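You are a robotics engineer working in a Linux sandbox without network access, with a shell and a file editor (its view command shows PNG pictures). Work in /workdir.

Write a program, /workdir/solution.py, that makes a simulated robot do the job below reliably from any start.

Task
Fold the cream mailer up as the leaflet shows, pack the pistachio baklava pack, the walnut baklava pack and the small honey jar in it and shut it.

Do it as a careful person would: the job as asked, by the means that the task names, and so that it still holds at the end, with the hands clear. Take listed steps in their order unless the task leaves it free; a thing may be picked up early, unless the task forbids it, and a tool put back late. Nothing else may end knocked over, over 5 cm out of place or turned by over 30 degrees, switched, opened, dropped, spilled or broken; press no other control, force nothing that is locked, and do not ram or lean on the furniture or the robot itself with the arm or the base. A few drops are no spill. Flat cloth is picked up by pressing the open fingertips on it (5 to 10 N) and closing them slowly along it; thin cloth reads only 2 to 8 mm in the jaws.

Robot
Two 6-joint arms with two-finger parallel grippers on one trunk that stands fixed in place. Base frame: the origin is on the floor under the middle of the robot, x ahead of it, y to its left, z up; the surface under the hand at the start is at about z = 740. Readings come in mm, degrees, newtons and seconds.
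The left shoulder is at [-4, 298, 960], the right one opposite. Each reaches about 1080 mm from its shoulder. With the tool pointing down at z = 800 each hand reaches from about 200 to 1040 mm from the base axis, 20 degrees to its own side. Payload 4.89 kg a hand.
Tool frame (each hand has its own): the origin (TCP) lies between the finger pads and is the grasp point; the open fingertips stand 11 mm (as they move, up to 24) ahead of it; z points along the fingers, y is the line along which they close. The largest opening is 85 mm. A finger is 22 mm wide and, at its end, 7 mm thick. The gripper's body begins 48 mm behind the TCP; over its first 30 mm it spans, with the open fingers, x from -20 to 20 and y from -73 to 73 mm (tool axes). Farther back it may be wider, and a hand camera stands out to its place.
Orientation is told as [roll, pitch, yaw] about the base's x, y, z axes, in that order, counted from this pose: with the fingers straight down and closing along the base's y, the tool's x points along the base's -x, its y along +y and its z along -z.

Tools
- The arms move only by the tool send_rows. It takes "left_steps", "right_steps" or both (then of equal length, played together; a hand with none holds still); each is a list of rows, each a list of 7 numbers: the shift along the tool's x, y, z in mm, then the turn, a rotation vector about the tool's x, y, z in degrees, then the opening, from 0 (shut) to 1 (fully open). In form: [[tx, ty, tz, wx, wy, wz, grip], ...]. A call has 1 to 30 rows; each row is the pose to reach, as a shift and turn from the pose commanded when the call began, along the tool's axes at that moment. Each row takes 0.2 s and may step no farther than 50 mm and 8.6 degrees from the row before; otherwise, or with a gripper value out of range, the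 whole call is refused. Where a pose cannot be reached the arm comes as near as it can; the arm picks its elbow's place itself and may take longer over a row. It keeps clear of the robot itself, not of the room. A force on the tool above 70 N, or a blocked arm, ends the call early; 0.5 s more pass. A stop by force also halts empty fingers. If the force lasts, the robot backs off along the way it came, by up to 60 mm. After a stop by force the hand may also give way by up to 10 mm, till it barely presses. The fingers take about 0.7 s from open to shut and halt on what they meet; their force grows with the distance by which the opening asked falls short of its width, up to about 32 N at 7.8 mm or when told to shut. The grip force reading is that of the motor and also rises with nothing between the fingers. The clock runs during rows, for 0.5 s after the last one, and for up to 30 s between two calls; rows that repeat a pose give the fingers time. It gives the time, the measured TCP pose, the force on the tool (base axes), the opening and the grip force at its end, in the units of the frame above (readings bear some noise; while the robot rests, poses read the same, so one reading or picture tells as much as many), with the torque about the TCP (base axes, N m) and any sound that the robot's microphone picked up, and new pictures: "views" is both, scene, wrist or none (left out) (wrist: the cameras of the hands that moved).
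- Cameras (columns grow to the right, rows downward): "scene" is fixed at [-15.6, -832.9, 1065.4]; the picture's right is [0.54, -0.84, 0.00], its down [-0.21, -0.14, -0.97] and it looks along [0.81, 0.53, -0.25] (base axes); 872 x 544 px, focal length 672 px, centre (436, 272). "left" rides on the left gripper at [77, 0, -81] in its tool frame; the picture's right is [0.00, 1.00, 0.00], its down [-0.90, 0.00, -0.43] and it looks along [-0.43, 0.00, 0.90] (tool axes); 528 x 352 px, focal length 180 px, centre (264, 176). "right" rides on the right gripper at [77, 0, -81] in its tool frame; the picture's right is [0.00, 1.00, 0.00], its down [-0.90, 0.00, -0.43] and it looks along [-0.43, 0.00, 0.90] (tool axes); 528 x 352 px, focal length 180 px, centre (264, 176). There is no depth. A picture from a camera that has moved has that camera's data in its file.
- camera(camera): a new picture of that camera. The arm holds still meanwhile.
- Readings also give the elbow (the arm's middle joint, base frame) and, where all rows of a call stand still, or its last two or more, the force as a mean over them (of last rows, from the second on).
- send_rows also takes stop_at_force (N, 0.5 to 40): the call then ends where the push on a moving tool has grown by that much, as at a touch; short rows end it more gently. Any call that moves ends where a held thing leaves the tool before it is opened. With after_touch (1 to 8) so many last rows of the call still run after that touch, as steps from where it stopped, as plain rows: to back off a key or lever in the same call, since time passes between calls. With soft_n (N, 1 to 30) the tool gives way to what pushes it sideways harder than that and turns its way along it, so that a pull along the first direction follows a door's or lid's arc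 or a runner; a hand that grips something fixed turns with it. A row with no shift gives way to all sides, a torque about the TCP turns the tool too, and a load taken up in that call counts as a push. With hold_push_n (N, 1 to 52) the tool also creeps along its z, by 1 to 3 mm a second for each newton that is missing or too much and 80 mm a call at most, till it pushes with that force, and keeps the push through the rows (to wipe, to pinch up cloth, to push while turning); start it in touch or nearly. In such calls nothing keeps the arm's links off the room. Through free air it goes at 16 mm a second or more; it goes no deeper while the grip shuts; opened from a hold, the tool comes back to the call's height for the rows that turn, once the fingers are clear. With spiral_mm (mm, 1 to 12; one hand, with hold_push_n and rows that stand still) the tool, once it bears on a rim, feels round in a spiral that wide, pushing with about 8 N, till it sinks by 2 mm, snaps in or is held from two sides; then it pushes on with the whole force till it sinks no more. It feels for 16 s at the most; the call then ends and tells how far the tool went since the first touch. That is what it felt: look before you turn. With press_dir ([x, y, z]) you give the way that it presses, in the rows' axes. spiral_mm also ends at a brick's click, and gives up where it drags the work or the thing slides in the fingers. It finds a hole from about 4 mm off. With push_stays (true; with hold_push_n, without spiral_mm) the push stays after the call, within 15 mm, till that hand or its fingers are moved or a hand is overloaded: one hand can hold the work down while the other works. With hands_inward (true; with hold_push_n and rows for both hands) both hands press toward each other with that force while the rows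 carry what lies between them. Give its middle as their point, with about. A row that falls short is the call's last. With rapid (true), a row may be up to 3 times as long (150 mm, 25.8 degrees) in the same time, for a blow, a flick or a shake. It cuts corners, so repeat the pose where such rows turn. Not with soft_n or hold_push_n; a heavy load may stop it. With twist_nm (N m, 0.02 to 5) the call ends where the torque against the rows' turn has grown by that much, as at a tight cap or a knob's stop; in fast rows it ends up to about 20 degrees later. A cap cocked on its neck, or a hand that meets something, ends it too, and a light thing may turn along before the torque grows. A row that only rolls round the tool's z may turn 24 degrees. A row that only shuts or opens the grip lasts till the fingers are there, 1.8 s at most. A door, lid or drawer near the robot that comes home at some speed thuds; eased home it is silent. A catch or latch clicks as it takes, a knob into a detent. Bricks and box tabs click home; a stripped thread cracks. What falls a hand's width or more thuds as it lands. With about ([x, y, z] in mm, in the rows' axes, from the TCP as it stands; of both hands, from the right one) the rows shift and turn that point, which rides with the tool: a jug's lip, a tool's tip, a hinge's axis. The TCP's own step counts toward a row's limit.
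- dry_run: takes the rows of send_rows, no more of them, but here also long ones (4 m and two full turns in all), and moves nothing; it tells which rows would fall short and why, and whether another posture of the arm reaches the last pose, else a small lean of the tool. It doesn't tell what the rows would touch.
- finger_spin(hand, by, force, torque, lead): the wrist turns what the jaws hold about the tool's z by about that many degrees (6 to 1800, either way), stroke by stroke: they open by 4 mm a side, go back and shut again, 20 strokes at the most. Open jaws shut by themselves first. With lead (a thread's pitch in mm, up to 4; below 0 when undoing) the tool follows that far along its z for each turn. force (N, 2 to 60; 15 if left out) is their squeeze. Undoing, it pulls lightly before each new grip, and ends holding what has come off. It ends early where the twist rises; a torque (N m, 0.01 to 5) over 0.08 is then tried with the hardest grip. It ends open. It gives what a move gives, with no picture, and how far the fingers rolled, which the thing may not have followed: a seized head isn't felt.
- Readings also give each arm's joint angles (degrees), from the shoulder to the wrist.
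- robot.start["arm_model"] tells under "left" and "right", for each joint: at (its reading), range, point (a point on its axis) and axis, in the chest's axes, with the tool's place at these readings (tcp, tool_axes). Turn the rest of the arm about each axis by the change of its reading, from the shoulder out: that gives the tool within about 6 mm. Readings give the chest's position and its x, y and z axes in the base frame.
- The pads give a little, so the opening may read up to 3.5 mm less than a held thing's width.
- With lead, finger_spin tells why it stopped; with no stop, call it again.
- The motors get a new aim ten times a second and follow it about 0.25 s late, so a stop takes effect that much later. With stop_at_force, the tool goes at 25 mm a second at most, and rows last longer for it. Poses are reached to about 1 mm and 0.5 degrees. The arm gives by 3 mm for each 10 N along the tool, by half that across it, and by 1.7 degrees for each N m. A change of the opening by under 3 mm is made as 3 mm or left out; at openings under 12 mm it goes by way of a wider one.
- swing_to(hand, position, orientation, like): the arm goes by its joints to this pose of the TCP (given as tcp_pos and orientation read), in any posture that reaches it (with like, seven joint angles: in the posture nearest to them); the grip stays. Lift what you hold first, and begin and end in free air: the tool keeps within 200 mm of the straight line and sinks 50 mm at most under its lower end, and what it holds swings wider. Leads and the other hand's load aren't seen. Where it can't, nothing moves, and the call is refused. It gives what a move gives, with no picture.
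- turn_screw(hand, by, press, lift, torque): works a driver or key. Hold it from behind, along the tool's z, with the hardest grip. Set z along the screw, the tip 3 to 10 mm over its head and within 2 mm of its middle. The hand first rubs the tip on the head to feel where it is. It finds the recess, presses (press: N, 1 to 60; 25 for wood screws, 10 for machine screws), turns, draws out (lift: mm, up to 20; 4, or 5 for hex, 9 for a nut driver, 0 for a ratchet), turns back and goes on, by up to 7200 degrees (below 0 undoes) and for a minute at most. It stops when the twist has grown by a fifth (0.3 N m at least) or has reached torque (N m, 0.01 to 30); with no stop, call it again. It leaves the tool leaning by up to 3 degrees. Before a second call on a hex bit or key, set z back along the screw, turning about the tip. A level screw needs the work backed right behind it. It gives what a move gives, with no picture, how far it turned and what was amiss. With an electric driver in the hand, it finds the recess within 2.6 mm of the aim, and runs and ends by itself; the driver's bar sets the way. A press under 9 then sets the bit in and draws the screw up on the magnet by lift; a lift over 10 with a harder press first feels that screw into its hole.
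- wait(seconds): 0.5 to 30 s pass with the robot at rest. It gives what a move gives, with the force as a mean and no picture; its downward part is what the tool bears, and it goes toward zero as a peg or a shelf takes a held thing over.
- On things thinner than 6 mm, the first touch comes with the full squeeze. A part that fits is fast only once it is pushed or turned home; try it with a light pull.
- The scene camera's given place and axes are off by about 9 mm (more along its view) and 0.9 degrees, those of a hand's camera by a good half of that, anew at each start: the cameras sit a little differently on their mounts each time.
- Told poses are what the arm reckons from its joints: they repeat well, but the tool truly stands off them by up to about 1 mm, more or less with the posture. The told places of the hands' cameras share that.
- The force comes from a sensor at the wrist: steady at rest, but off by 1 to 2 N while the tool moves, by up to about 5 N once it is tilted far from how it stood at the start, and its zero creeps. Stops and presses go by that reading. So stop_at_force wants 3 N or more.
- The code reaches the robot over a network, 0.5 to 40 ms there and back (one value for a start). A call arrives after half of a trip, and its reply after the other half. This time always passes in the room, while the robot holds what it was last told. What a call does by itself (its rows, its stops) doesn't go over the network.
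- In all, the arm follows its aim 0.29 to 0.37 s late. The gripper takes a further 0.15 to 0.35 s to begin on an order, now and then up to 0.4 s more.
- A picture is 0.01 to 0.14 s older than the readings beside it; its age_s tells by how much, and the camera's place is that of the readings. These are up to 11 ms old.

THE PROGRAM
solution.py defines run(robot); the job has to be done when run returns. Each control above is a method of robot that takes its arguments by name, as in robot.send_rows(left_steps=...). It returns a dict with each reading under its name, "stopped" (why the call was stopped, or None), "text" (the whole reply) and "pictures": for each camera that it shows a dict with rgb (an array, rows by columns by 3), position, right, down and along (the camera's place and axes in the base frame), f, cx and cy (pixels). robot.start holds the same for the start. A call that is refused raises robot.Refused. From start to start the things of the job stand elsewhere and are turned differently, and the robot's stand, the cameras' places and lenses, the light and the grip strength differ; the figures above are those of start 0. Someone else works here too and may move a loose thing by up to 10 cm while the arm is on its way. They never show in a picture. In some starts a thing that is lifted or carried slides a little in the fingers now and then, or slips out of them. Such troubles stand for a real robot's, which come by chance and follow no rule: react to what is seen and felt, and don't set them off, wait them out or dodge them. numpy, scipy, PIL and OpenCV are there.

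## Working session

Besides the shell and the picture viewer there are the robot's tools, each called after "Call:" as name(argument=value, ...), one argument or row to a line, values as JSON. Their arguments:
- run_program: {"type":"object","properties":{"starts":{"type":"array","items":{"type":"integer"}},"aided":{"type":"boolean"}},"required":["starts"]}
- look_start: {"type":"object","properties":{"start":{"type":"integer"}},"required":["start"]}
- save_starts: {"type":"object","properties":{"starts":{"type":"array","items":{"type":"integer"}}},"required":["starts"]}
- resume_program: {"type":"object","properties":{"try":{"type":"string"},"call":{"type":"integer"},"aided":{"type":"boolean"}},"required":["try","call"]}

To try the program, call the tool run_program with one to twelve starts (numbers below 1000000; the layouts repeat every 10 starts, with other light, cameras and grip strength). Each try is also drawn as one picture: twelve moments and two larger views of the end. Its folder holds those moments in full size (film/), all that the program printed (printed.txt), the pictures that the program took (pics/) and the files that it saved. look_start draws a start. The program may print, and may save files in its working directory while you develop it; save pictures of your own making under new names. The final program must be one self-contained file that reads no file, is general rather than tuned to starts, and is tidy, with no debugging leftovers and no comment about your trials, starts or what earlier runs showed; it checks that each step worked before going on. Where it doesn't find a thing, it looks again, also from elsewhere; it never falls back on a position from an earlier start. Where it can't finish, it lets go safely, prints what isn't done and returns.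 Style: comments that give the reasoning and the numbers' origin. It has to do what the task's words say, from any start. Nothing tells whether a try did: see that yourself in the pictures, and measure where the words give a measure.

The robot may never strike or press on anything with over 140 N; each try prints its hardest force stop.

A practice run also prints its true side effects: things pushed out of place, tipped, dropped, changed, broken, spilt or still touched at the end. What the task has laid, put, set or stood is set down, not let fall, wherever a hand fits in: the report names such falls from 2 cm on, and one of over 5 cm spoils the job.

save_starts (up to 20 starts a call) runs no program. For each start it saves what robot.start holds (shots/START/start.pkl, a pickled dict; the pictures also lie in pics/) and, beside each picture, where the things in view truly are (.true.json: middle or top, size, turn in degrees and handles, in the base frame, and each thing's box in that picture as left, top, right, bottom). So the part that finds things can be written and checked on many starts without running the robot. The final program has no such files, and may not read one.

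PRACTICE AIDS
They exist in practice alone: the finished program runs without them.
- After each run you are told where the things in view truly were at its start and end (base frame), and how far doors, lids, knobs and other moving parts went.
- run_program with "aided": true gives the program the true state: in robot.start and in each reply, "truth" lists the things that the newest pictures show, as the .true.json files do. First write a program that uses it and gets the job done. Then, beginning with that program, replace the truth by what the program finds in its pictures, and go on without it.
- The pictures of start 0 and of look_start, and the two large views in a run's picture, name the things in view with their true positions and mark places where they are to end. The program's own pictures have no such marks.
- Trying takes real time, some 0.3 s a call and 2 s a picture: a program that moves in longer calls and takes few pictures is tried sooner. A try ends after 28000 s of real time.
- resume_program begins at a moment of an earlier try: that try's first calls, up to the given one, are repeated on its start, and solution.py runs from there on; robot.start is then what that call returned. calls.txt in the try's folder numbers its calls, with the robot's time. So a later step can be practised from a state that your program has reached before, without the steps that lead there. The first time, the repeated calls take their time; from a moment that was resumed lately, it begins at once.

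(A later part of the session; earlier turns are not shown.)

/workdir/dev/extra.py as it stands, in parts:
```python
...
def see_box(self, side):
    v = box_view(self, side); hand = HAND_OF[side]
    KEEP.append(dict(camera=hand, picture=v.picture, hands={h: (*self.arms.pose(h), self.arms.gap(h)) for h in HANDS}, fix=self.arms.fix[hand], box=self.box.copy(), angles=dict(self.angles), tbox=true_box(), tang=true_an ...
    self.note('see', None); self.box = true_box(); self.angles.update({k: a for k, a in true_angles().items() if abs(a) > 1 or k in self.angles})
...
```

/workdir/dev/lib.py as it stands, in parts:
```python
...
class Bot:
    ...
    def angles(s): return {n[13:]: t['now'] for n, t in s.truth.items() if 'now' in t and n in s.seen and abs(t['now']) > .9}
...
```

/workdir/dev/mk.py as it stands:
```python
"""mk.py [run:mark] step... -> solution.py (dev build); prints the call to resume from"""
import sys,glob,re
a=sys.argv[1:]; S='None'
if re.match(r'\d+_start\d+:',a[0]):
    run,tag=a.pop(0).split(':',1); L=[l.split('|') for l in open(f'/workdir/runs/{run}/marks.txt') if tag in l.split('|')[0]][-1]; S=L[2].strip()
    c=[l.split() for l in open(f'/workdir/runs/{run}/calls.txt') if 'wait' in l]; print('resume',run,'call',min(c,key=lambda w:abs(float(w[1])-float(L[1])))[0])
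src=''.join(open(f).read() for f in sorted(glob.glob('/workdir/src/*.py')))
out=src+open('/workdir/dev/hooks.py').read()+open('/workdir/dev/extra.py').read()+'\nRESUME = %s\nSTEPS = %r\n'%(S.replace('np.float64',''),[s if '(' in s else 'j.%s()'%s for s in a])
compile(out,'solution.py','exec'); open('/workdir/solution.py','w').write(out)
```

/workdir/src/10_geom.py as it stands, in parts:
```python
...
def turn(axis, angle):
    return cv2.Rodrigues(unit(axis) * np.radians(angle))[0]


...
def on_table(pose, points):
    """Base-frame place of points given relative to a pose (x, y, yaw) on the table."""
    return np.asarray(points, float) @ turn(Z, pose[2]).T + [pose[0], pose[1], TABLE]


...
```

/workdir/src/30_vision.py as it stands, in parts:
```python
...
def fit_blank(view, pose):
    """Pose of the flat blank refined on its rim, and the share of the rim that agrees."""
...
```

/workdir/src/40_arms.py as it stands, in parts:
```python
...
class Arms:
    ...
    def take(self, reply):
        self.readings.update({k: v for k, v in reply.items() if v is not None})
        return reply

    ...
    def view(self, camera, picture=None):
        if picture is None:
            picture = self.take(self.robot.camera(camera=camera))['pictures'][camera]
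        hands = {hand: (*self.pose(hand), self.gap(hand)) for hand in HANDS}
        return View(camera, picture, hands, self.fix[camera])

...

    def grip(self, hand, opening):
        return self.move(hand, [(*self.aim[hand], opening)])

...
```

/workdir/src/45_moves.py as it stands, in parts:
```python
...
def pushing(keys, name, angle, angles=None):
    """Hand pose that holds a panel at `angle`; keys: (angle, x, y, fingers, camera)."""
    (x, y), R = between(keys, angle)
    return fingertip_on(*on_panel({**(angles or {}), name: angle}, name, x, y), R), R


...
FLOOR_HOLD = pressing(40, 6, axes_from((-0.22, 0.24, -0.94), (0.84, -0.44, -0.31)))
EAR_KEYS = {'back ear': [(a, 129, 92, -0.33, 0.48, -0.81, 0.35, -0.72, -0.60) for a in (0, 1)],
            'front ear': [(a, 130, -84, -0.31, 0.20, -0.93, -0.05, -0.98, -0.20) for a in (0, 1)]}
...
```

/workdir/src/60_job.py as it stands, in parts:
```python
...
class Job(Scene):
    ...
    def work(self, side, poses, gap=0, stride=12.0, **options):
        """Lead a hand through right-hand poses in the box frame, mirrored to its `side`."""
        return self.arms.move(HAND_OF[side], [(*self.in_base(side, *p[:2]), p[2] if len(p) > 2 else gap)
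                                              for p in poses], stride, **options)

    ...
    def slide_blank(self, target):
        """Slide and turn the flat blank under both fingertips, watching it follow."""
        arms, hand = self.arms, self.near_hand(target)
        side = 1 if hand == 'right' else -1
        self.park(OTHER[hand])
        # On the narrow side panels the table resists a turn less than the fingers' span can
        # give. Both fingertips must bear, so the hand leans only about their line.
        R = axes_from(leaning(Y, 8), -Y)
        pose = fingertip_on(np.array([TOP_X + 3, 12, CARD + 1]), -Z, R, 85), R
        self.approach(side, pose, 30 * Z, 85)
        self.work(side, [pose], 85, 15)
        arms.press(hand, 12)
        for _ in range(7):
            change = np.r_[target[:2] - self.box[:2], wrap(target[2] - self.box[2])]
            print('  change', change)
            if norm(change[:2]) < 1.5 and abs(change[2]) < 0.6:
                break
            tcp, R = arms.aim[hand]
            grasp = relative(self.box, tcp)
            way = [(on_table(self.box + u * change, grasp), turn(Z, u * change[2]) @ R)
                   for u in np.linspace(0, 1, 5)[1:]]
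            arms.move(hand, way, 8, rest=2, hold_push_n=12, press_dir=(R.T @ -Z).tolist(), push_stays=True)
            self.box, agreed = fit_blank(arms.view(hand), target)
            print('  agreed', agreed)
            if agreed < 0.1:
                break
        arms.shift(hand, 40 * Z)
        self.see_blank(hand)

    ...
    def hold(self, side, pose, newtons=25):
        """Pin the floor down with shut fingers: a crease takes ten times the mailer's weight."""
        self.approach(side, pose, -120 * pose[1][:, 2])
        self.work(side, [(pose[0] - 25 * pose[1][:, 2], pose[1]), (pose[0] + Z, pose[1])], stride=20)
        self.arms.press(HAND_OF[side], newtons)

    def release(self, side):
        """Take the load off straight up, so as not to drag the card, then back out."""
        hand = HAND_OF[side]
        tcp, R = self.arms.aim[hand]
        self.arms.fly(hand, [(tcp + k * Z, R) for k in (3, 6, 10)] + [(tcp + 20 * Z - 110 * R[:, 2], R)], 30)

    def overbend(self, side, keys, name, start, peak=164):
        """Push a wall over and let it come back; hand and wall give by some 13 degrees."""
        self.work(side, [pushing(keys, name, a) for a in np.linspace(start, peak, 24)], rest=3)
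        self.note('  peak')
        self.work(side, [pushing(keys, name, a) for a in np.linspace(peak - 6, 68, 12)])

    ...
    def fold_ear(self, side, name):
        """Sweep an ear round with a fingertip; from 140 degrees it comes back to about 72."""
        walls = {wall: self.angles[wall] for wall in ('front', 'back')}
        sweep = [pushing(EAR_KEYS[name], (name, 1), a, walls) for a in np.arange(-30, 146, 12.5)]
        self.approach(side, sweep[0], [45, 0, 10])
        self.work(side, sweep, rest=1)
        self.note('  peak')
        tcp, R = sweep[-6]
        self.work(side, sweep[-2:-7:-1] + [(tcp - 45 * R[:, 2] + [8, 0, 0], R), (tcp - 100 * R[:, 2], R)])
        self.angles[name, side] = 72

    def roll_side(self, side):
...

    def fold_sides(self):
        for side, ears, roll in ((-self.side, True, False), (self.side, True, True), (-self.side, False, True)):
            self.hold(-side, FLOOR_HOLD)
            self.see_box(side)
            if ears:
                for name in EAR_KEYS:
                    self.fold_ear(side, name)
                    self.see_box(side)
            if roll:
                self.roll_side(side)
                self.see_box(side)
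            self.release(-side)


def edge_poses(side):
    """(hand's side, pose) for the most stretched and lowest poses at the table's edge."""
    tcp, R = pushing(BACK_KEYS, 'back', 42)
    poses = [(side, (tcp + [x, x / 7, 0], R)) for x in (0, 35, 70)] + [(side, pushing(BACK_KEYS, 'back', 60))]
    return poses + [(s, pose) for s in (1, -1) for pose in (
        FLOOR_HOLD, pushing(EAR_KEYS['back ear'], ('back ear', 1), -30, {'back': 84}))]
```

Call:
resume_program(
  try="017_start8",
  call=75,
  aided=true,
)

```text
start 8: the program ran to its end; ended at 228 s after 30 calls; force stops 0; side effects: gift box is still touched; picture: runs/018_start8/film.png
truly, at the start (base frame, mm): cream mailer middle [699.0, -322.0, 741.0], turned -126.0 degrees; pistachio baklava pack middle [934.0, -87.0, 754.0], turned -95.0 degrees; cream mailer inside top [702.0, -324.0, 743.0], turned -126.0 degrees; walnut baklava pack middle [978.0, -278.0, 754.0], turned -11.0 degrees; small honey jar middle [618.0, -639.0, 756.0], turned -164.0 degrees; cream mailer right front ear middle [562.0, -365.0, 741.0], turned to -0.0 degrees (shut 90.0, open 0.0); cream mailer right inner wall middle [587.0, -477.0, 741.0], turned to 0.0 degrees (shut 90.0, open 0.0); cream mailer right wall top middle [607.0, -450.0, 741.0], turned to 0.0 degrees (shut 90.0, open 0.0); cream mailer right outer wall middle [626.0, -422.0, 741.0], turned to -0.0 degrees (shut 90.0, open 0.0); cream mailer left front ear middle [697.0, -178.0, 741.0], turned to -0.0 degrees (shut 90.0, open 0.0); cream mailer front wall middle [629.0, -271.0, 741.0], turned to 0.0 degrees (shut 90.0, open 0.0); cream mailer right back ear middle [701.0, -465.0, 741.0], turned to 0.0 degrees (shut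 90.0, open 0.0); cream mailer left wall top middle [791.0, -194.0, 741.0], turned to 0.0 degrees (shut 90.0, open 0.0); cream mailer left inner wall middle [811.0, -167.0, 741.0], turned to 0.0 degrees (shut 90.0, open 0.0); cream mailer left outer wall middle [772.0, -221.0, 741.0], turned to -0.0 degrees (shut 90.0, open 0.0)
truly, at the end (base frame, mm): cream mailer middle [604.0, -300.0, 741.0], turned -137.0 degrees; pistachio baklava pack middle [934.0, -87.0, 754.0], turned -95.0 degrees; cream mailer inside top [607.0, -303.0, 743.0], turned -137.0 degrees; walnut baklava pack middle [978.0, -278.0, 754.0], turned -11.0 degrees; small honey jar middle [618.0, -639.0, 756.0], turned -164.0 degrees; cream mailer front wall middle [567.0, -260.0, 772.0], turned to 94.7 degrees (shut 90.0, open 0.0); cream mailer back wall middle [649.0, -349.0, 770.0], turned to 70.8 degrees (shut 90.0, open 0.0); cream mailer right back ear middle [568.0, -429.0, 767.0], turned to -11.3 degrees (shut 90.0, open 0.0); cream mailer right outer wall middle [513.0, -384.0, 742.0], turned to 0.1 degrees (shut 90.0, open 0.0); cream mailer right front ear middle [476.0, -323.0, 772.0], turned to -39.2 degrees (shut 90.0, open 0.0); cream mailer right wall top middle [488.0, -407.0, 742.0], turned to 0.1 degrees (shut 90.0, open 0.0); cream mailer lid middle [671.0, -373.0, 849.0], turned to -5.4 degrees (shut 90.0, open 0.0); cream mailer right lid wing middle [593.0, -442.0, 851.0], turned to 7.8 degrees (shut 90.0, open 0.0); cream mailer left front ear middle [637.0, -174.0, 772.0], turned to -39.2 degrees (shut 90.0, open 0.0); cream mailer right inner wall middle [464.0, -429.0, 742.0], turned to -0.1 degrees (shut 90.0, open 0.0); cream mailer left back ear middle [736.0, -274.0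, 767.0], turned to -11.2 degrees (shut 90.0, open 0.0)
truly, parts that move: cream mailer right front ear turns from 90 (shut) to 0 (open) degrees: -0 at the start, -69.3 to 0.1 on the way, -39.2 at the end; cream mailer right inner wall turns from 90 (shut) to 0 (open) degrees: 0 at the start, -0.1 to 0 on the way, -0.1 at the end; cream mailer right wall top turns from 90 (shut) to 0 (open) degrees: 0 at the start, 0 to 0.1 on the way, 0.1 at the end; cream mailer right outer wall turns from 90 (shut) to 0 (open) degrees: -0 at the start, -0 to 0.1 on the way, 0.1 at the end; cream mailer left front ear turns from 90 (shut) to 0 (open) degrees: -0 at the start, -69.3 to -0 on the way, -39.2 at the end; cream mailer front wall turns from 90 (shut) to 0 (open) degrees: 0 at the start, 0 to 158.2 on the way, 94.7 at the end; cream mailer right back ear turns from 90 (shut) to 0 (open) degrees: 0 at the start, -29.4 to 0.1 on the way, -11.3 at the end; cream mailer left wall top turns from 90 (shut) to 0 (open) degrees: 0 at the start, 0 to 0 on the way, 0 at the end
see L [-0.7, -1.2, -0.9] R [2.1, -2.4, 29.9] box [ 1.5 -1.4  0. ] tilt 0 wR=8 beR=-11 feR=-16 lid=-5 back=71 front=78 feL=-16 beL=-11
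again peak L [-0.5, -7.2, 9.5] R [1.9, -0.7, 28.8] box [-0.7  0.7  0. ] tilt 0 wR=8 beR=-11 feR=-61 lid=-5 back=71 front=156 feL=-61
   rest L [-0.4, -0.0, -0.9] R [2.2, -1.1, 29.2] box [-0.7  0.7  0. ] tilt 0 wR=8 beR=-11 feR=-30 lid=-5 back=71 front=85 feL=-30 beL=-11
again peak L [-0.4, -7.0, 7.8] R [1.7, -0.6, 28.5] box [-0.7  0.7  0. ] tilt 0 wR=8 beR=-11 feR=-68 lid=-5 back=71 front=158 feL=-68
   rest L [-0.5, 0.2, -0.4] R [1.9, -1.0, 29.4] box [-0.7  0.7  0. ] tilt 0 wR=8 beR=-11 feR=-32 lid=-5 back=71 front=89 feL=-32 beL=-11
hold10 peak L [-0.5, -7.9, 7.5] R [1.9, -0.3, 28.7] box [-0.7  0.7  0. ] tilt 0 wR=8 beR=-11 feR=-68 lid=-5 back=71 front=158 feL=-68
   after hold L [-0.7, -6.6, 7.4] R [1.7, 0.6, 28.6] box [-0.7  0.7  0. ] tilt 0 wR=8 beR=-11 feR=-69 lid=-5 back=71 front=158 feL=-69
   rest L [-0.6, 0.3, -0.5] R [1.7, 0.2, 29.1] box [-0.7  0.7  0. ] tilt 0 wR=8 beR=-11 feR=-39 lid=-5 back=71 front=95 feL=-39 beL=-11
hold25 peak L [0.0, -6.7, 7.4] R [1.4, 0.6, 28.4] box [-0.7  0.7  0. ] tilt 0 wR=8 beR=-11 feR=-69 lid=-5 back=71 front=158 feL=-69
   after hold L [-0.2, -5.6, 7.3] R [1.1, 1.6, 28.1] box [-0.8  2.1  0. ] tilt 0 wR=8 beR=-11 feR=-69 lid=-5 back=71 front=158 feL=-69
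   rest L [-0.4, 0.2, -0.6] R [1.1, 1.6, 28.7] box [-0.8  2.1  0. ] tilt 0 wR=8 beR=-11 feR=-39 lid=-5 back=71 front=95 feL=-39 beL=-11
later L [-0.4, 0.3, -0.8] R [1.1, 1.0, 28.7] box [-0.8  2.1  0. ] tilt 0 wR=8 beR=-11 feR=-39 lid=-5 back=71 front=95 feL=-39 beL=-11
```

```bash
cd /workdir
python3 - <<'E'
s=open('/workdir/src/60_job.py').read()
s=s.replace('''start, peak=164):''','''start, peak=163):''')
s=s.replace('''        self.work(side, [pushing(keys, name, a) for a in np.linspace(start, peak, 24)], rest=3)
''','''        self.work(side, [pushing(keys, name, a) for a in np.linspace(start, peak, 24)])
        self.arms.wait(10)      # a crease held this long comes back 8 degrees less
''')
s=s.replace('''            way = [(on_table(self.box + u * change, grasp), turn(Z, u * change[2]) @ R)
                   for u in np.linspace(0, 1, 5)[1:]]
''','''            ahead = change * [1.2, 1.2, 1]      # the card slips and lags by about a quarter
            way = [(on_table(self.box + u * ahead, grasp), turn(Z, u * ahead[2]) @ R)
                   for u in np.linspace(0, 1, 5)[1:]]
''')
s=s.replace('''            self.box, agreed = fit_blank(arms.view(hand), target)
''','''            view = arms.view(hand)
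            self.box, agreed = max((fit_blank(view, self.box + share * ahead) for share in (0.6, 0.75, 0.9)),
                                   key=lambda fit: fit[1])
''')
open('/workdir/src/60_job.py','w').write(s)
s=open('/workdir/src/40_arms.py').read()
s=s.replace('''    def grip(self''','''    def wait(self, seconds):
        self.take(self.robot.wait(seconds=seconds))

    def grip(self''')
open('/workdir/src/40_arms.py','w').write(s)
s=open('/workdir/src/60_job.py').read()
s=s.replace("for a in np.arange(-30, 146, 12.5)]","for a in np.linspace(self.angles[name, side] - 14, 145, 16)]")
a=s.index("    def fold_sides"); b=s.index("def edge_poses")
s=s[:a]+'''    def fold_ears(self, side):
        self.hold(-side, FLOOR_HOLD)
        self.see_box(side)
        for name in EAR_KEYS:
            self.fold_ear(side, name)
            self.see_box(side)
        self.release(-side)

    def fold_side(self, side):
        self.hold(-side, FLOOR_HOLD)
        self.see_box(side)
        self.roll_side(side)
        self.see_box(side)
        self.release(-side)


'''+s[b:]
open('/workdir/src/60_job.py','w').write(s)
E
python3 dev/mk.py 016_start8:bring_to_edge raise_back_wall "j.see_box(-1)" raise_front_wall "j.fold_ears(-1)" "j.fold_ears(1)"
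```

```text
resume 016_start8 call 40
```

Call:
resume_program(
  try="016_start8",
  call=40,
  aided=true,
)

```text
start 8: the program ran to its end; ended at 230 s after 75 calls; force stops 0; side effects: none; picture: runs/019_start8/film.png
truly, at the start (base frame, mm): cream mailer middle [699.0, -322.0, 741.0], turned -126.0 degrees; pistachio baklava pack middle [934.0, -87.0, 754.0], turned -95.0 degrees; cream mailer inside top [702.0, -324.0, 743.0], turned -126.0 degrees; walnut baklava pack middle [978.0, -278.0, 754.0], turned -11.0 degrees; small honey jar middle [618.0, -639.0, 756.0], turned -164.0 degrees; cream mailer right front ear middle [562.0, -365.0, 741.0], turned to -0.0 degrees (shut 90.0, open 0.0); cream mailer right inner wall middle [587.0, -477.0, 741.0], turned to 0.0 degrees (shut 90.0, open 0.0); cream mailer right wall top middle [607.0, -450.0, 741.0], turned to 0.0 degrees (shut 90.0, open 0.0); cream mailer right outer wall middle [626.0, -422.0, 741.0], turned to -0.0 degrees (shut 90.0, open 0.0); cream mailer left front ear middle [697.0, -178.0, 741.0], turned to -0.0 degrees (shut 90.0, open 0.0); cream mailer front wall middle [629.0, -271.0, 741.0], turned to 0.0 degrees (shut 90.0, open 0.0); cream mailer right back ear middle [701.0, -465.0, 741.0], turned to 0.0 degrees (shut 90.0, open 0.0); cream mailer left wall top middle [791.0, -194.0, 741.0], turned to 0.0 degrees (shut 90.0, open 0.0); cream mailer left inner wall middle [811.0, -167.0, 741.0], turned to 0.0 degrees (shut 90.0, open 0.0); cream mailer left outer wall middle [772.0, -221.0, 741.0], turned to -0.0 degrees (shut 90.0, open 0.0)
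truly, at the end (base frame, mm): cream mailer middle [607.0, -299.0, 741.0], turned -136.0 degrees; pistachio baklava pack middle [934.0, -87.0, 754.0], turned -95.0 degrees; cream mailer inside top [610.0, -302.0, 743.0], turned -136.0 degrees; walnut baklava pack middle [978.0, -278.0, 754.0], turned -11.0 degrees; small honey jar middle [618.0, -639.0, 756.0], turned -164.0 degrees; cream mailer left front ear middle [653.0, -206.0, 773.0], turned to 73.4 degrees (shut 90.0, open 0.0); cream mailer left lid wing middle [742.0, -289.0, 854.0], turned to -1.0 degrees (shut 90.0, open 0.0); cream mailer lid middle [666.0, -361.0, 853.0], turned to -10.0 degrees (shut 90.0, open 0.0); cream mailer front wall middle [566.0, -257.0, 772.0], turned to 84.7 degrees (shut 90.0, open 0.0); cream mailer back wall middle [650.0, -344.0, 772.0], turned to 80.2 degrees (shut 90.0, open 0.0); cream mailer left back ear middle [738.0, -272.0, 769.0], turned to -22.0 degrees (shut 90.0, open 0.0); cream mailer left outer wall middle [696.0, -213.0, 742.0], turned to 0.5 degrees (shut 90.0, open 0.0); cream mailer tuck flap middle [686.0, -381.0, 930.0], turned to -0.0 degrees (shut 90.0, open 0.0); cream mailer left wall top middle [721.0, -190.0, 742.0], turned to -0.1 degrees (shut 90.0, open 0.0); cream mailer right front ear middle [513.0, -341.0, 773.0], turned to 73.9 degrees (shut 90.0, open 0.0); cream mailer left inner wall middle [745.0, -167.0, 742.0], turned to -0.1 degrees (shut 90.0, open 0.0)
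truly, parts that move: cream mailer right front ear turns from 90 (shut) to 0 (open) degrees: -0 at the start, -49.6 to 144.4 on the way, 73.9 at the end; cream mailer right inner wall turns from 90 (shut) to 0 (open) degrees: 0 at the start, -0.1 to 0 on the way, -0.1 at the end; cream mailer right wall top turns from 90 (shut) to 0 (open) degrees: 0 at the start, 0 to 0.1 on the way, 0 at the end; cream mailer right outer wall turns from 90 (shut) to 0 (open) degrees: -0 at the start, -0 to 0.1 on the way, 0 at the end; cream mailer left front ear turns from 90 (shut) to 0 (open) degrees: -0 at the start, -49.6 to 143.1 on the way, 73.4 at the end; cream mailer front wall turns from 90 (shut) to 0 (open) degrees: 0 at the start, 0 to 152.3 on the way, 84.7 at the end; cream mailer right back ear turns from 90 (shut) to 0 (open) degrees: 0 at the start, -42 to 0.1 on the way, -21.9 at the end; cream mailer left wall top turns from 90 (shut) to 0 (open) degrees: 0 at the start, -0.1 to 0 on the way, -0.1 at the end
tipped L [0.5, 0.2, 2.7] R [0.6, 0.3, -1.0] box [ 0.8 -7.4  0.2] tilt 36 
under L [0.5, -0.2, 3.1] R [0.6, -0.1, -1.1] box [ 0.8 -7.4  0.2] tilt 36 
laid L [2.9, 0.2, 11.2] R [0.6, 0.1, -2.7] box [ 0.8 -3.2  0.2] tilt 20 wR=12 lid=4 back=9
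held L [2.3, 3.3, 26.3] R [1.8, 0.4, -1.0] box [ 0.1 -2.5  0.2] tilt 11 wR=22 lid=6 back=18
  peak L [0.0, -1.3, 28.1] R [6.2, 5.0, 15.4] box [-0.6 -3.2  0.2] tilt 0 beR=-42 wR=8 lid=-25 back=150
rest L [1.4, -0.6, 28.9] R [0.3, 0.1, -1.1] box [-0.6 -3.2  0.2] tilt 0 beR=-21 wR=8 lid=-10 back=87
see L [-0.2, -0.9, -1.0] R [0.2, 0.2, -1.2] box [ 0.8 -6.  -0.8] tilt 0 beR=-21 wR=8 lid=-10 back=87
see L [-0.8, -0.6, -0.9] R [2.2, -2.4, 30.1] box [0. 0. 0.] tilt 0 beR=-21 wR=8 lid=-10 back=87 beL=-21
  peak L [-0.1, -4.0, 8.0] R [2.9, 2.3, 30.5] box [-0.8  3.5 -1. ] tilt 0 beR=-21 wR=8 lid=-10 back=86 feR=-50 feL=-50 front=152
see L [-0.7, -1.1, -1.2] R [2.2, 1.7, 30.9] box [-0.8  3.5 -1. ] tilt 0 beR=-21 wR=8 lid=-10 back=86 feR=-26 feL=-26 front=90 beL=-21
see L [-0.6, -1.4, -1.0] R [3.9, -2.9, 23.4] box [ 1.5 -1.4  0. ] tilt 0 beR=-21 wR=8 lid=-10 back=86 feR=-26 front=90 beL=-21
  peak L [-0.9, -1.4, -1.0] R [3.7, -3.1, 25.9] box [-0.7  0.7  0. ] tilt 0 beR=-21 lid=-10 back=81 feR=-26 feL=-26 front=90 beL=-22
see L [-1.0, -0.9, -0.8] R [3.6, -2.3, 25.8] box [-0.7  0.7  0. ] tilt 0 beR=-21 wR=8 lid=-10 back=81 feR=-26 front=90 beL=-22
  peak L [-1.7, 0.1, -0.2] R [3.2, -2.3, 25.9] box [0. 0. 0.] tilt 0 beR=-21 lid=-10 back=81 feR=-26 feL=143 front=87 beL=-22
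see L [-1.2, -0.9, -0.7] R [2.8, -2.3, 25.6] box [0. 0. 0.] tilt 0 beR=-21 wR=8 lid=-10 back=81 feR=-26 feL=73 front=85 beL=-22
see L [0.7, -8.7, 24.6] R [0.9, 0.1, -1.6] box [0.7 0.7 0. ] tilt 0 beR=-21 lid=-10 back=81 feL=73 front=85 beL=-22
  peak L [-2.4, -5.3, 23.7] R [1.1, -0.1, -1.3] box [-2.2  2.   1. ] tilt 0 beR=-22 wR=8 lid=-10 back=80 feR=-26 feL=73 front=85 beL=-22
see L [-2.4, -6.2, 25.5] R [1.0, -0.2, -1.1] box [-2.2  2.   1. ] tilt 0 beR=-22 lid=-10 back=80 feL=73 front=85 beL=-22
  peak L [-2.2, -5.1, 25.5] R [1.2, 0.7, -0.6] box [0. 0. 0.] tilt 0 beR=-22 lid=-10 back=80 feR=144 feL=73 front=87 beL=-22
see L [-2.0, -4.4, 25.3] R [1.1, 0.1, -1.6] box [0. 0. 0.] tilt 0 beR=-22 lid=-10 back=80 feR=74 feL=73 front=85 beL=-22
```

```bash
cd /workdir; ls; wc -l src/*.py dev/*.py
```

```text
dev
geo0.py
pics
runs
shots
solution.py
src
start0
view
  147 src/10_geom.py
   75 src/20_card.py
   24 src/25_push.py
  193 src/30_vision.py
   87 src/35_items.py
  122 src/40_arms.py
   71 src/45_moves.py
  184 src/50_scene.py
  197 src/60_job.py
   72 dev/cal1.py
   24 dev/e1.py
   23 dev/e2.py
   21 dev/e3.py
   37 dev/e4.py
   22 dev/e5.py
   17 dev/e6.py
   20 dev/e7.py
   20 dev/extra.py
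   45 dev/hooks.py
  108 dev/lib.py
   11 dev/load.py
    9 dev/mk.py
   11 dev/o1.py
   12 dev/o2.py
   12 dev/o3.py
   14 dev/o4.py
   99 dev/opt.py
   12 dev/rect.py
   15 dev/rect2.py
   18 dev/sil.py
   12 dev/t1.py
   16 dev/t2.py
   18 dev/t3.py
   27 dev/t4.py
   10 dev/t5.py
    5 dev/t6.py
   23 dev/t7.py
    8 dev/t8.py
   13 dev/t9.py
   26 dev/tab.py
 1880 total
```

```bash
cd /workdir; cat src/10_geom.py src/20_card.py src/25_push.py
```

```text
import cv2
import numpy as np
from scipy.optimize import least_squares
from scipy.spatial import cKDTree
from scipy.spatial.transform import Rotation

# ---------------------------------------------------------------- geometry (mm, degrees)

X, Y, Z = np.eye(3)
TABLE = 740.0
HANDS = ('left', 'right')
OTHER = {'left': 'right', 'right': 'left'}
HAND_OF = {-1: 'left', 1: 'right'}      # each hand works on its own side of the box
TOOL_DOWN = np.diag([-1.0, 1.0, -1.0])  # tool axes at orientation [0, 0, 0]


class Trouble(Exception):
    """A step cannot be finished."""


def norm(v):
    return float(np.linalg.norm(v))


def unit(v):
    return np.asarray(v, float) / norm(v)


def wrap(angle, period=360):
    return (angle + period / 2) % period - period / 2


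def turn(axis, angle):
    return cv2.Rodrigues(unit(axis) * np.radians(angle))[0]


def turn_vector(R):
    return Rotation.from_matrix(R).as_rotvec(degrees=True)


def axes_from(along, camera):
    """Tool axes with the fingers pointing `along` and the camera's side toward `camera`."""
    z = unit(along)
    x = unit(np.asarray(camera, float) - z * (z @ camera))
    return np.column_stack([x, np.cross(z, x), z])


def leaning(direction, angle):
    """Finger direction that is `angle` off straight down, toward a level direction."""
    a = np.radians(angle)
    return unit([direction[0], direction[1], 0]) * np.sin(a) - Z * np.cos(a)


def on_table(pose, points):
    """Base-frame place of points given relative to a pose (x, y, yaw) on the table."""
    return np.asarray(points, float) @ turn(Z, pose[2]).T + [pose[0], pose[1], TABLE]


def relative(pose, points):
    return (np.asarray(points, float) - [pose[0], pose[1], TABLE]) @ turn(Z, pose[2])


def along_outline(corners, spacing):
    """Points along a closed counter-clockwise outline, and their outward normals."""
    points, normals = [], []
    for a, b in zip(corners, np.roll(corners, -1, axis=0)):
        n = max(1, round(norm(b - a) / spacing))
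        d = unit(b - a)
        points += [a + (b - a) * (i + 0.5) / n for i in range(n)]
        normals += [(d[1], -d[0])] * n
    return np.array(points), np.array(normals)


def depth_in(corners, points):
    """How far plane points lie inside a convex counter-clockwise outline (below 0: outside)."""
    sides = np.roll(corners, -1, axis=0) - corners
    inward = sides[:, ::-1] * [-1, 1] / np.linalg.norm(sides, axis=1, keepdims=True)
    return (points[..., :2] @ inward.T - (corners * inward).sum(1)).min(-1)


# ---------------------------------------------------------------- the arms
# Lengths from the arm model: upper arm 425, forearm 392, then offsets of 134 and 100,
# and 242 from the last wrist joint to the TCP.

SHOULDER = {'left': np.array([60.0, 420, 960]), 'right': np.array([60.0, -420, 960])}
WRIST_SIDE = {'left': -134.0, 'right': 134.0}
FULL_STRETCH = 425.0 + 392.0


def wrist_link(hand, tcp, along):
    """Direction of the 100 mm wrist link, and the forearm's end as seen from the shoulder."""
    wrist = tcp - 242 * along - SHOULDER[hand]
    side = WRIST_SIDE[hand]
    swing = np.arctan2(wrist[1], wrist[0]) - np.arcsin(side / max(140, norm(wrist[:2])))
    across = np.array([-np.sin(swing), np.cos(swing), 0])
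    link = unit(np.cross(along, across))
    return link, wrist - side * across - 100 * link


def stretch(hand, tcp, R):
    return norm(wrist_link(hand, tcp, R[:, 2])[1])


def spin_of(hand, tcp, R):
    """Angle of the last joint: 0 with the camera toward the arm, stops at 175 either way."""
    back = -wrist_link(hand, tcp, R[:, 2])[0]
    return np.degrees(np.arctan2(np.cross(back, R[:, 0]) @ R[:, 2], back @ R[:, 0]))


def with_spin(hand, tcp, along, spin):
    return axes_from(along, turn(along, spin) @ -wrist_link(hand, tcp, along)[0])


def tip_ahead(gap):
    """Fingertips ahead of the TCP: 11 when open, 24 when shut, on links 57.5 long."""
    return np.sqrt(57.5 ** 2 - (gap / 2 - 5.5) ** 2) - 33.1


CAMERA_MOUNT = np.array([77.0, 0, -81])
BOX_CORNERS = np.array([(x, y, z) for x in (-1, 1) for y in (-1, 1) for z in (-1, 1)], float)


def gripper_parts(gap):
    """The hand as boxes (middle, axes, half sizes) in the tool frame, from its silhouette."""
    def block(x0, x1, half_y, z0, z1):
        return (np.array([x0 + x1, 0, z0 + z1]) / 2, np.eye(3),
                np.array([(x1 - x0) / 2, half_y, (z1 - z0) / 2]))

    def bar(a, b, half_x, half_y):
        a, b = np.r_[0, a], np.r_[0, b]
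        return (a + b) / 2, axes_from(b - a, X), np.array([half_x, half_y, norm(b - a) / 2])

    parts = []
    y, tip = gap / 2, tip_ahead(gap)
    knuckle_y, knuckle_z = 57 + 5.5 * np.sqrt(gap / 85), -65 - 24.5 * gap / 85
    for s in (1, -1):
        parts += [bar((s * (y + 4), tip), (s * (y + 4), tip - 38), 11, 4),              # pad
                  bar((s * (y + 10), tip - 6), (s * (y + 10), tip - 45), 9, 3.5),        # its back
                  bar((s * (y + 3), tip - 43), (s * (y + 30), tip - 53), 13, 6.5),       # links
                  bar((s * (y + 25.5), tip - 51), (s * (knuckle_y + 2), knuckle_z - 4), 13, 6),
                  bar((s * (y + 7.5), tip - 41), (s * 13, -80), 18.5, 6),
                  bar((s * (knuckle_y + 4), knuckle_z), (s * 30, -84), 13, 8)]
    tilted = turn(Y, -25)
    return parts + [block(-14, 14, 25, -65, -48), block(-15, 15, 42, -100, -62),        # palm
                    block(-36, 36, 36, -250, -100), block(-53, -29, 15, -121, -79),     # wrist, plug
                    (np.array([52.0, 0, -112]), tilted, np.array([22.0, 8, 6])),        # camera's arm
                    (np.array([80.0, 0, -96]), tilted, np.array([14.0, 15, 14]))]       # camera


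# ---------------------------------------------------------------- the mailer
# Box frame: origin on the table under the middle of the floor, x to the right, y toward the
# lid. Panels are given as they lie in the flat blank, measured in pictures from above.

CARD = 3.0
WALL_Y, LID_Y, TUCK_Y = 56.5, 117.5, 226.8      # creases across the blank
EAR_X, WING_X = 89.7, 81.2                      # creases along it
OUTER_X, TOP_X, INNER_X = 93.3, 154.2, 161.1


def convex(points):
    return cv2.convexHull(np.array(points, np.float32))[:, 0].astype(float)


def build_panels():
    """name: (parent, point on the crease, crease axis, outline); parents come first."""
    def both(half):
        return [(s * x, y) for x, y in half for s in (1, -1)]

    def panel(parent, crease, away, outline):
        return parent, np.array([*crease, CARD / 2]), np.cross(away, Z), convex(outline)

    panels = {
        'floor': panel(None, (0, 0), X, both([(OUTER_X, -WALL_Y), (OUTER_X, WALL_Y)])),
        'front': panel('floor', (0, -WALL_Y), -Y, both([(EAR_X, -WALL_Y), (EAR_X, -LID_Y)])),
        'back': panel('floor', (0, WALL_Y), Y, both([(EAR_X, WALL_Y), (EAR_X, LID_Y)])),
        'lid': panel('back', (0, LID_Y), Y, both([(WING_X, LID_Y), (WING_X, TUCK_Y)])),
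        'tuck': panel('lid', (0, TUCK_Y), Y, both([(77.5, TUCK_Y), (77.3, 264), (72, 277), (59, 282)])),
    }
    ear = [(EAR_X, 60), (142, 60), (142, 100), (117, 114), (EAR_X, 115.5)]
    wing = [(WING_X, 119.5), (101, 126.5), (113, 137), (124.5, 151), (133.8, 168),
            (133.8, 202.5), (WING_X, 221)]
    for s in (1, -1):
        def side(parent, x, outline):
            return panel(parent, (s * x, 0), s * X, [(s * a, b) for a, b in outline])

        def strip(x0, half0, x1, half1):
            return [(x0, -half0), (x0, half0), (x1, -half1), (x1, half1)]

        panels['front ear', s] = side('front', EAR_X, [(x, -y) for x, y in ear])
        panels['back ear', s] = side('back', EAR_X, ear)
        panels['wing', s] = side('lid', WING_X, wing)
        panels['outer', s] = side('floor', OUTER_X, strip(OUTER_X, 58, TOP_X, 58))
        panels['top', s] = side(('outer', s), TOP_X, strip(TOP_X, 54, INNER_X, 54))
        panels['inner', s] = side(('top', s), INNER_X, strip(INNER_X, 53.8, 220, 51))
    return panels


PANELS = build_panels()


def placed(angles):
    """For each panel the turn and shift that carry it from the flat blank to its folded place."""
    frames = {None: (np.eye(3), np.zeros(3))}
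    for name, (parent, crease, axis, _) in PANELS.items():
        R, t = frames[parent]
        fold = turn(axis, angles.get(name, 0.0))
        frames[name] = R @ fold, t + R @ (crease - fold @ crease)
    return frames


def flat_outline(spacing):
    """Points and outward normals on the rim of the flat blank, away from cuts between panels."""
    rim = [along_outline(p[3], spacing) for p in PANELS.values()]
    points, normals = (np.vstack(part) for part in zip(*rim))
    free = np.all([depth_in(p[3], points + 6 * normals) < -1 for p in PANELS.values()], axis=0)
    free &= np.hypot(points[:, 0], points[:, 1] + LID_Y) > 14      # the thumb notch
    free &= (abs(points[:, 0]) < 219) | (abs(abs(points[:, 1]) - 30) > 13)      # the tabs
    n = free.sum()
    return np.c_[points[free], np.full(n, CARD)], np.c_[normals[free], np.zeros(n)]


RIM, RIM_NORMALS = flat_outline(5)


def fingertip_on(point, push, R, gap=0.0):
    """TCP at which the leading corner of the fingertips touches `point`, pushing along `push`."""
    # An edge or face that lies within 6 degrees of the card bears along its whole width.
    lead = np.clip(R.T @ push / 0.1, -1, 1)
    return point - R @ [11 * lead[0], (gap / 2 + 7.5) * lead[1], tip_ahead(gap)]


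def between(keys, at):
    """Row of a table of keys (first column ascending) at `at`; the last six columns are the
    finger and camera directions, which come back as tool axes."""
    keys = np.array(keys, float)
    i = min(max(np.searchsorted(keys[:, 0], at) - 1, 0), len(keys) - 2)
    share = np.clip((at - keys[i, 0]) / (keys[i + 1, 0] - keys[i, 0]), 0, 1)
    a, b = (axes_from(k[-6:-3], k[-3:]) for k in keys[i:i + 2])
    R = a @ cv2.Rodrigues(np.radians(turn_vector(a.T @ b)) * share)[0]
    return (keys[i] + (keys[i + 1] - keys[i]) * share)[1:-6], R


def mirrored(side, tcp, R):
    """A right-hand pose in the box frame, carried over to the given side."""
    flip = np.array([side, 1, 1])
    return tcp * flip, axes_from(R[:, 2] * flip, R[:, 0] * flip)
```

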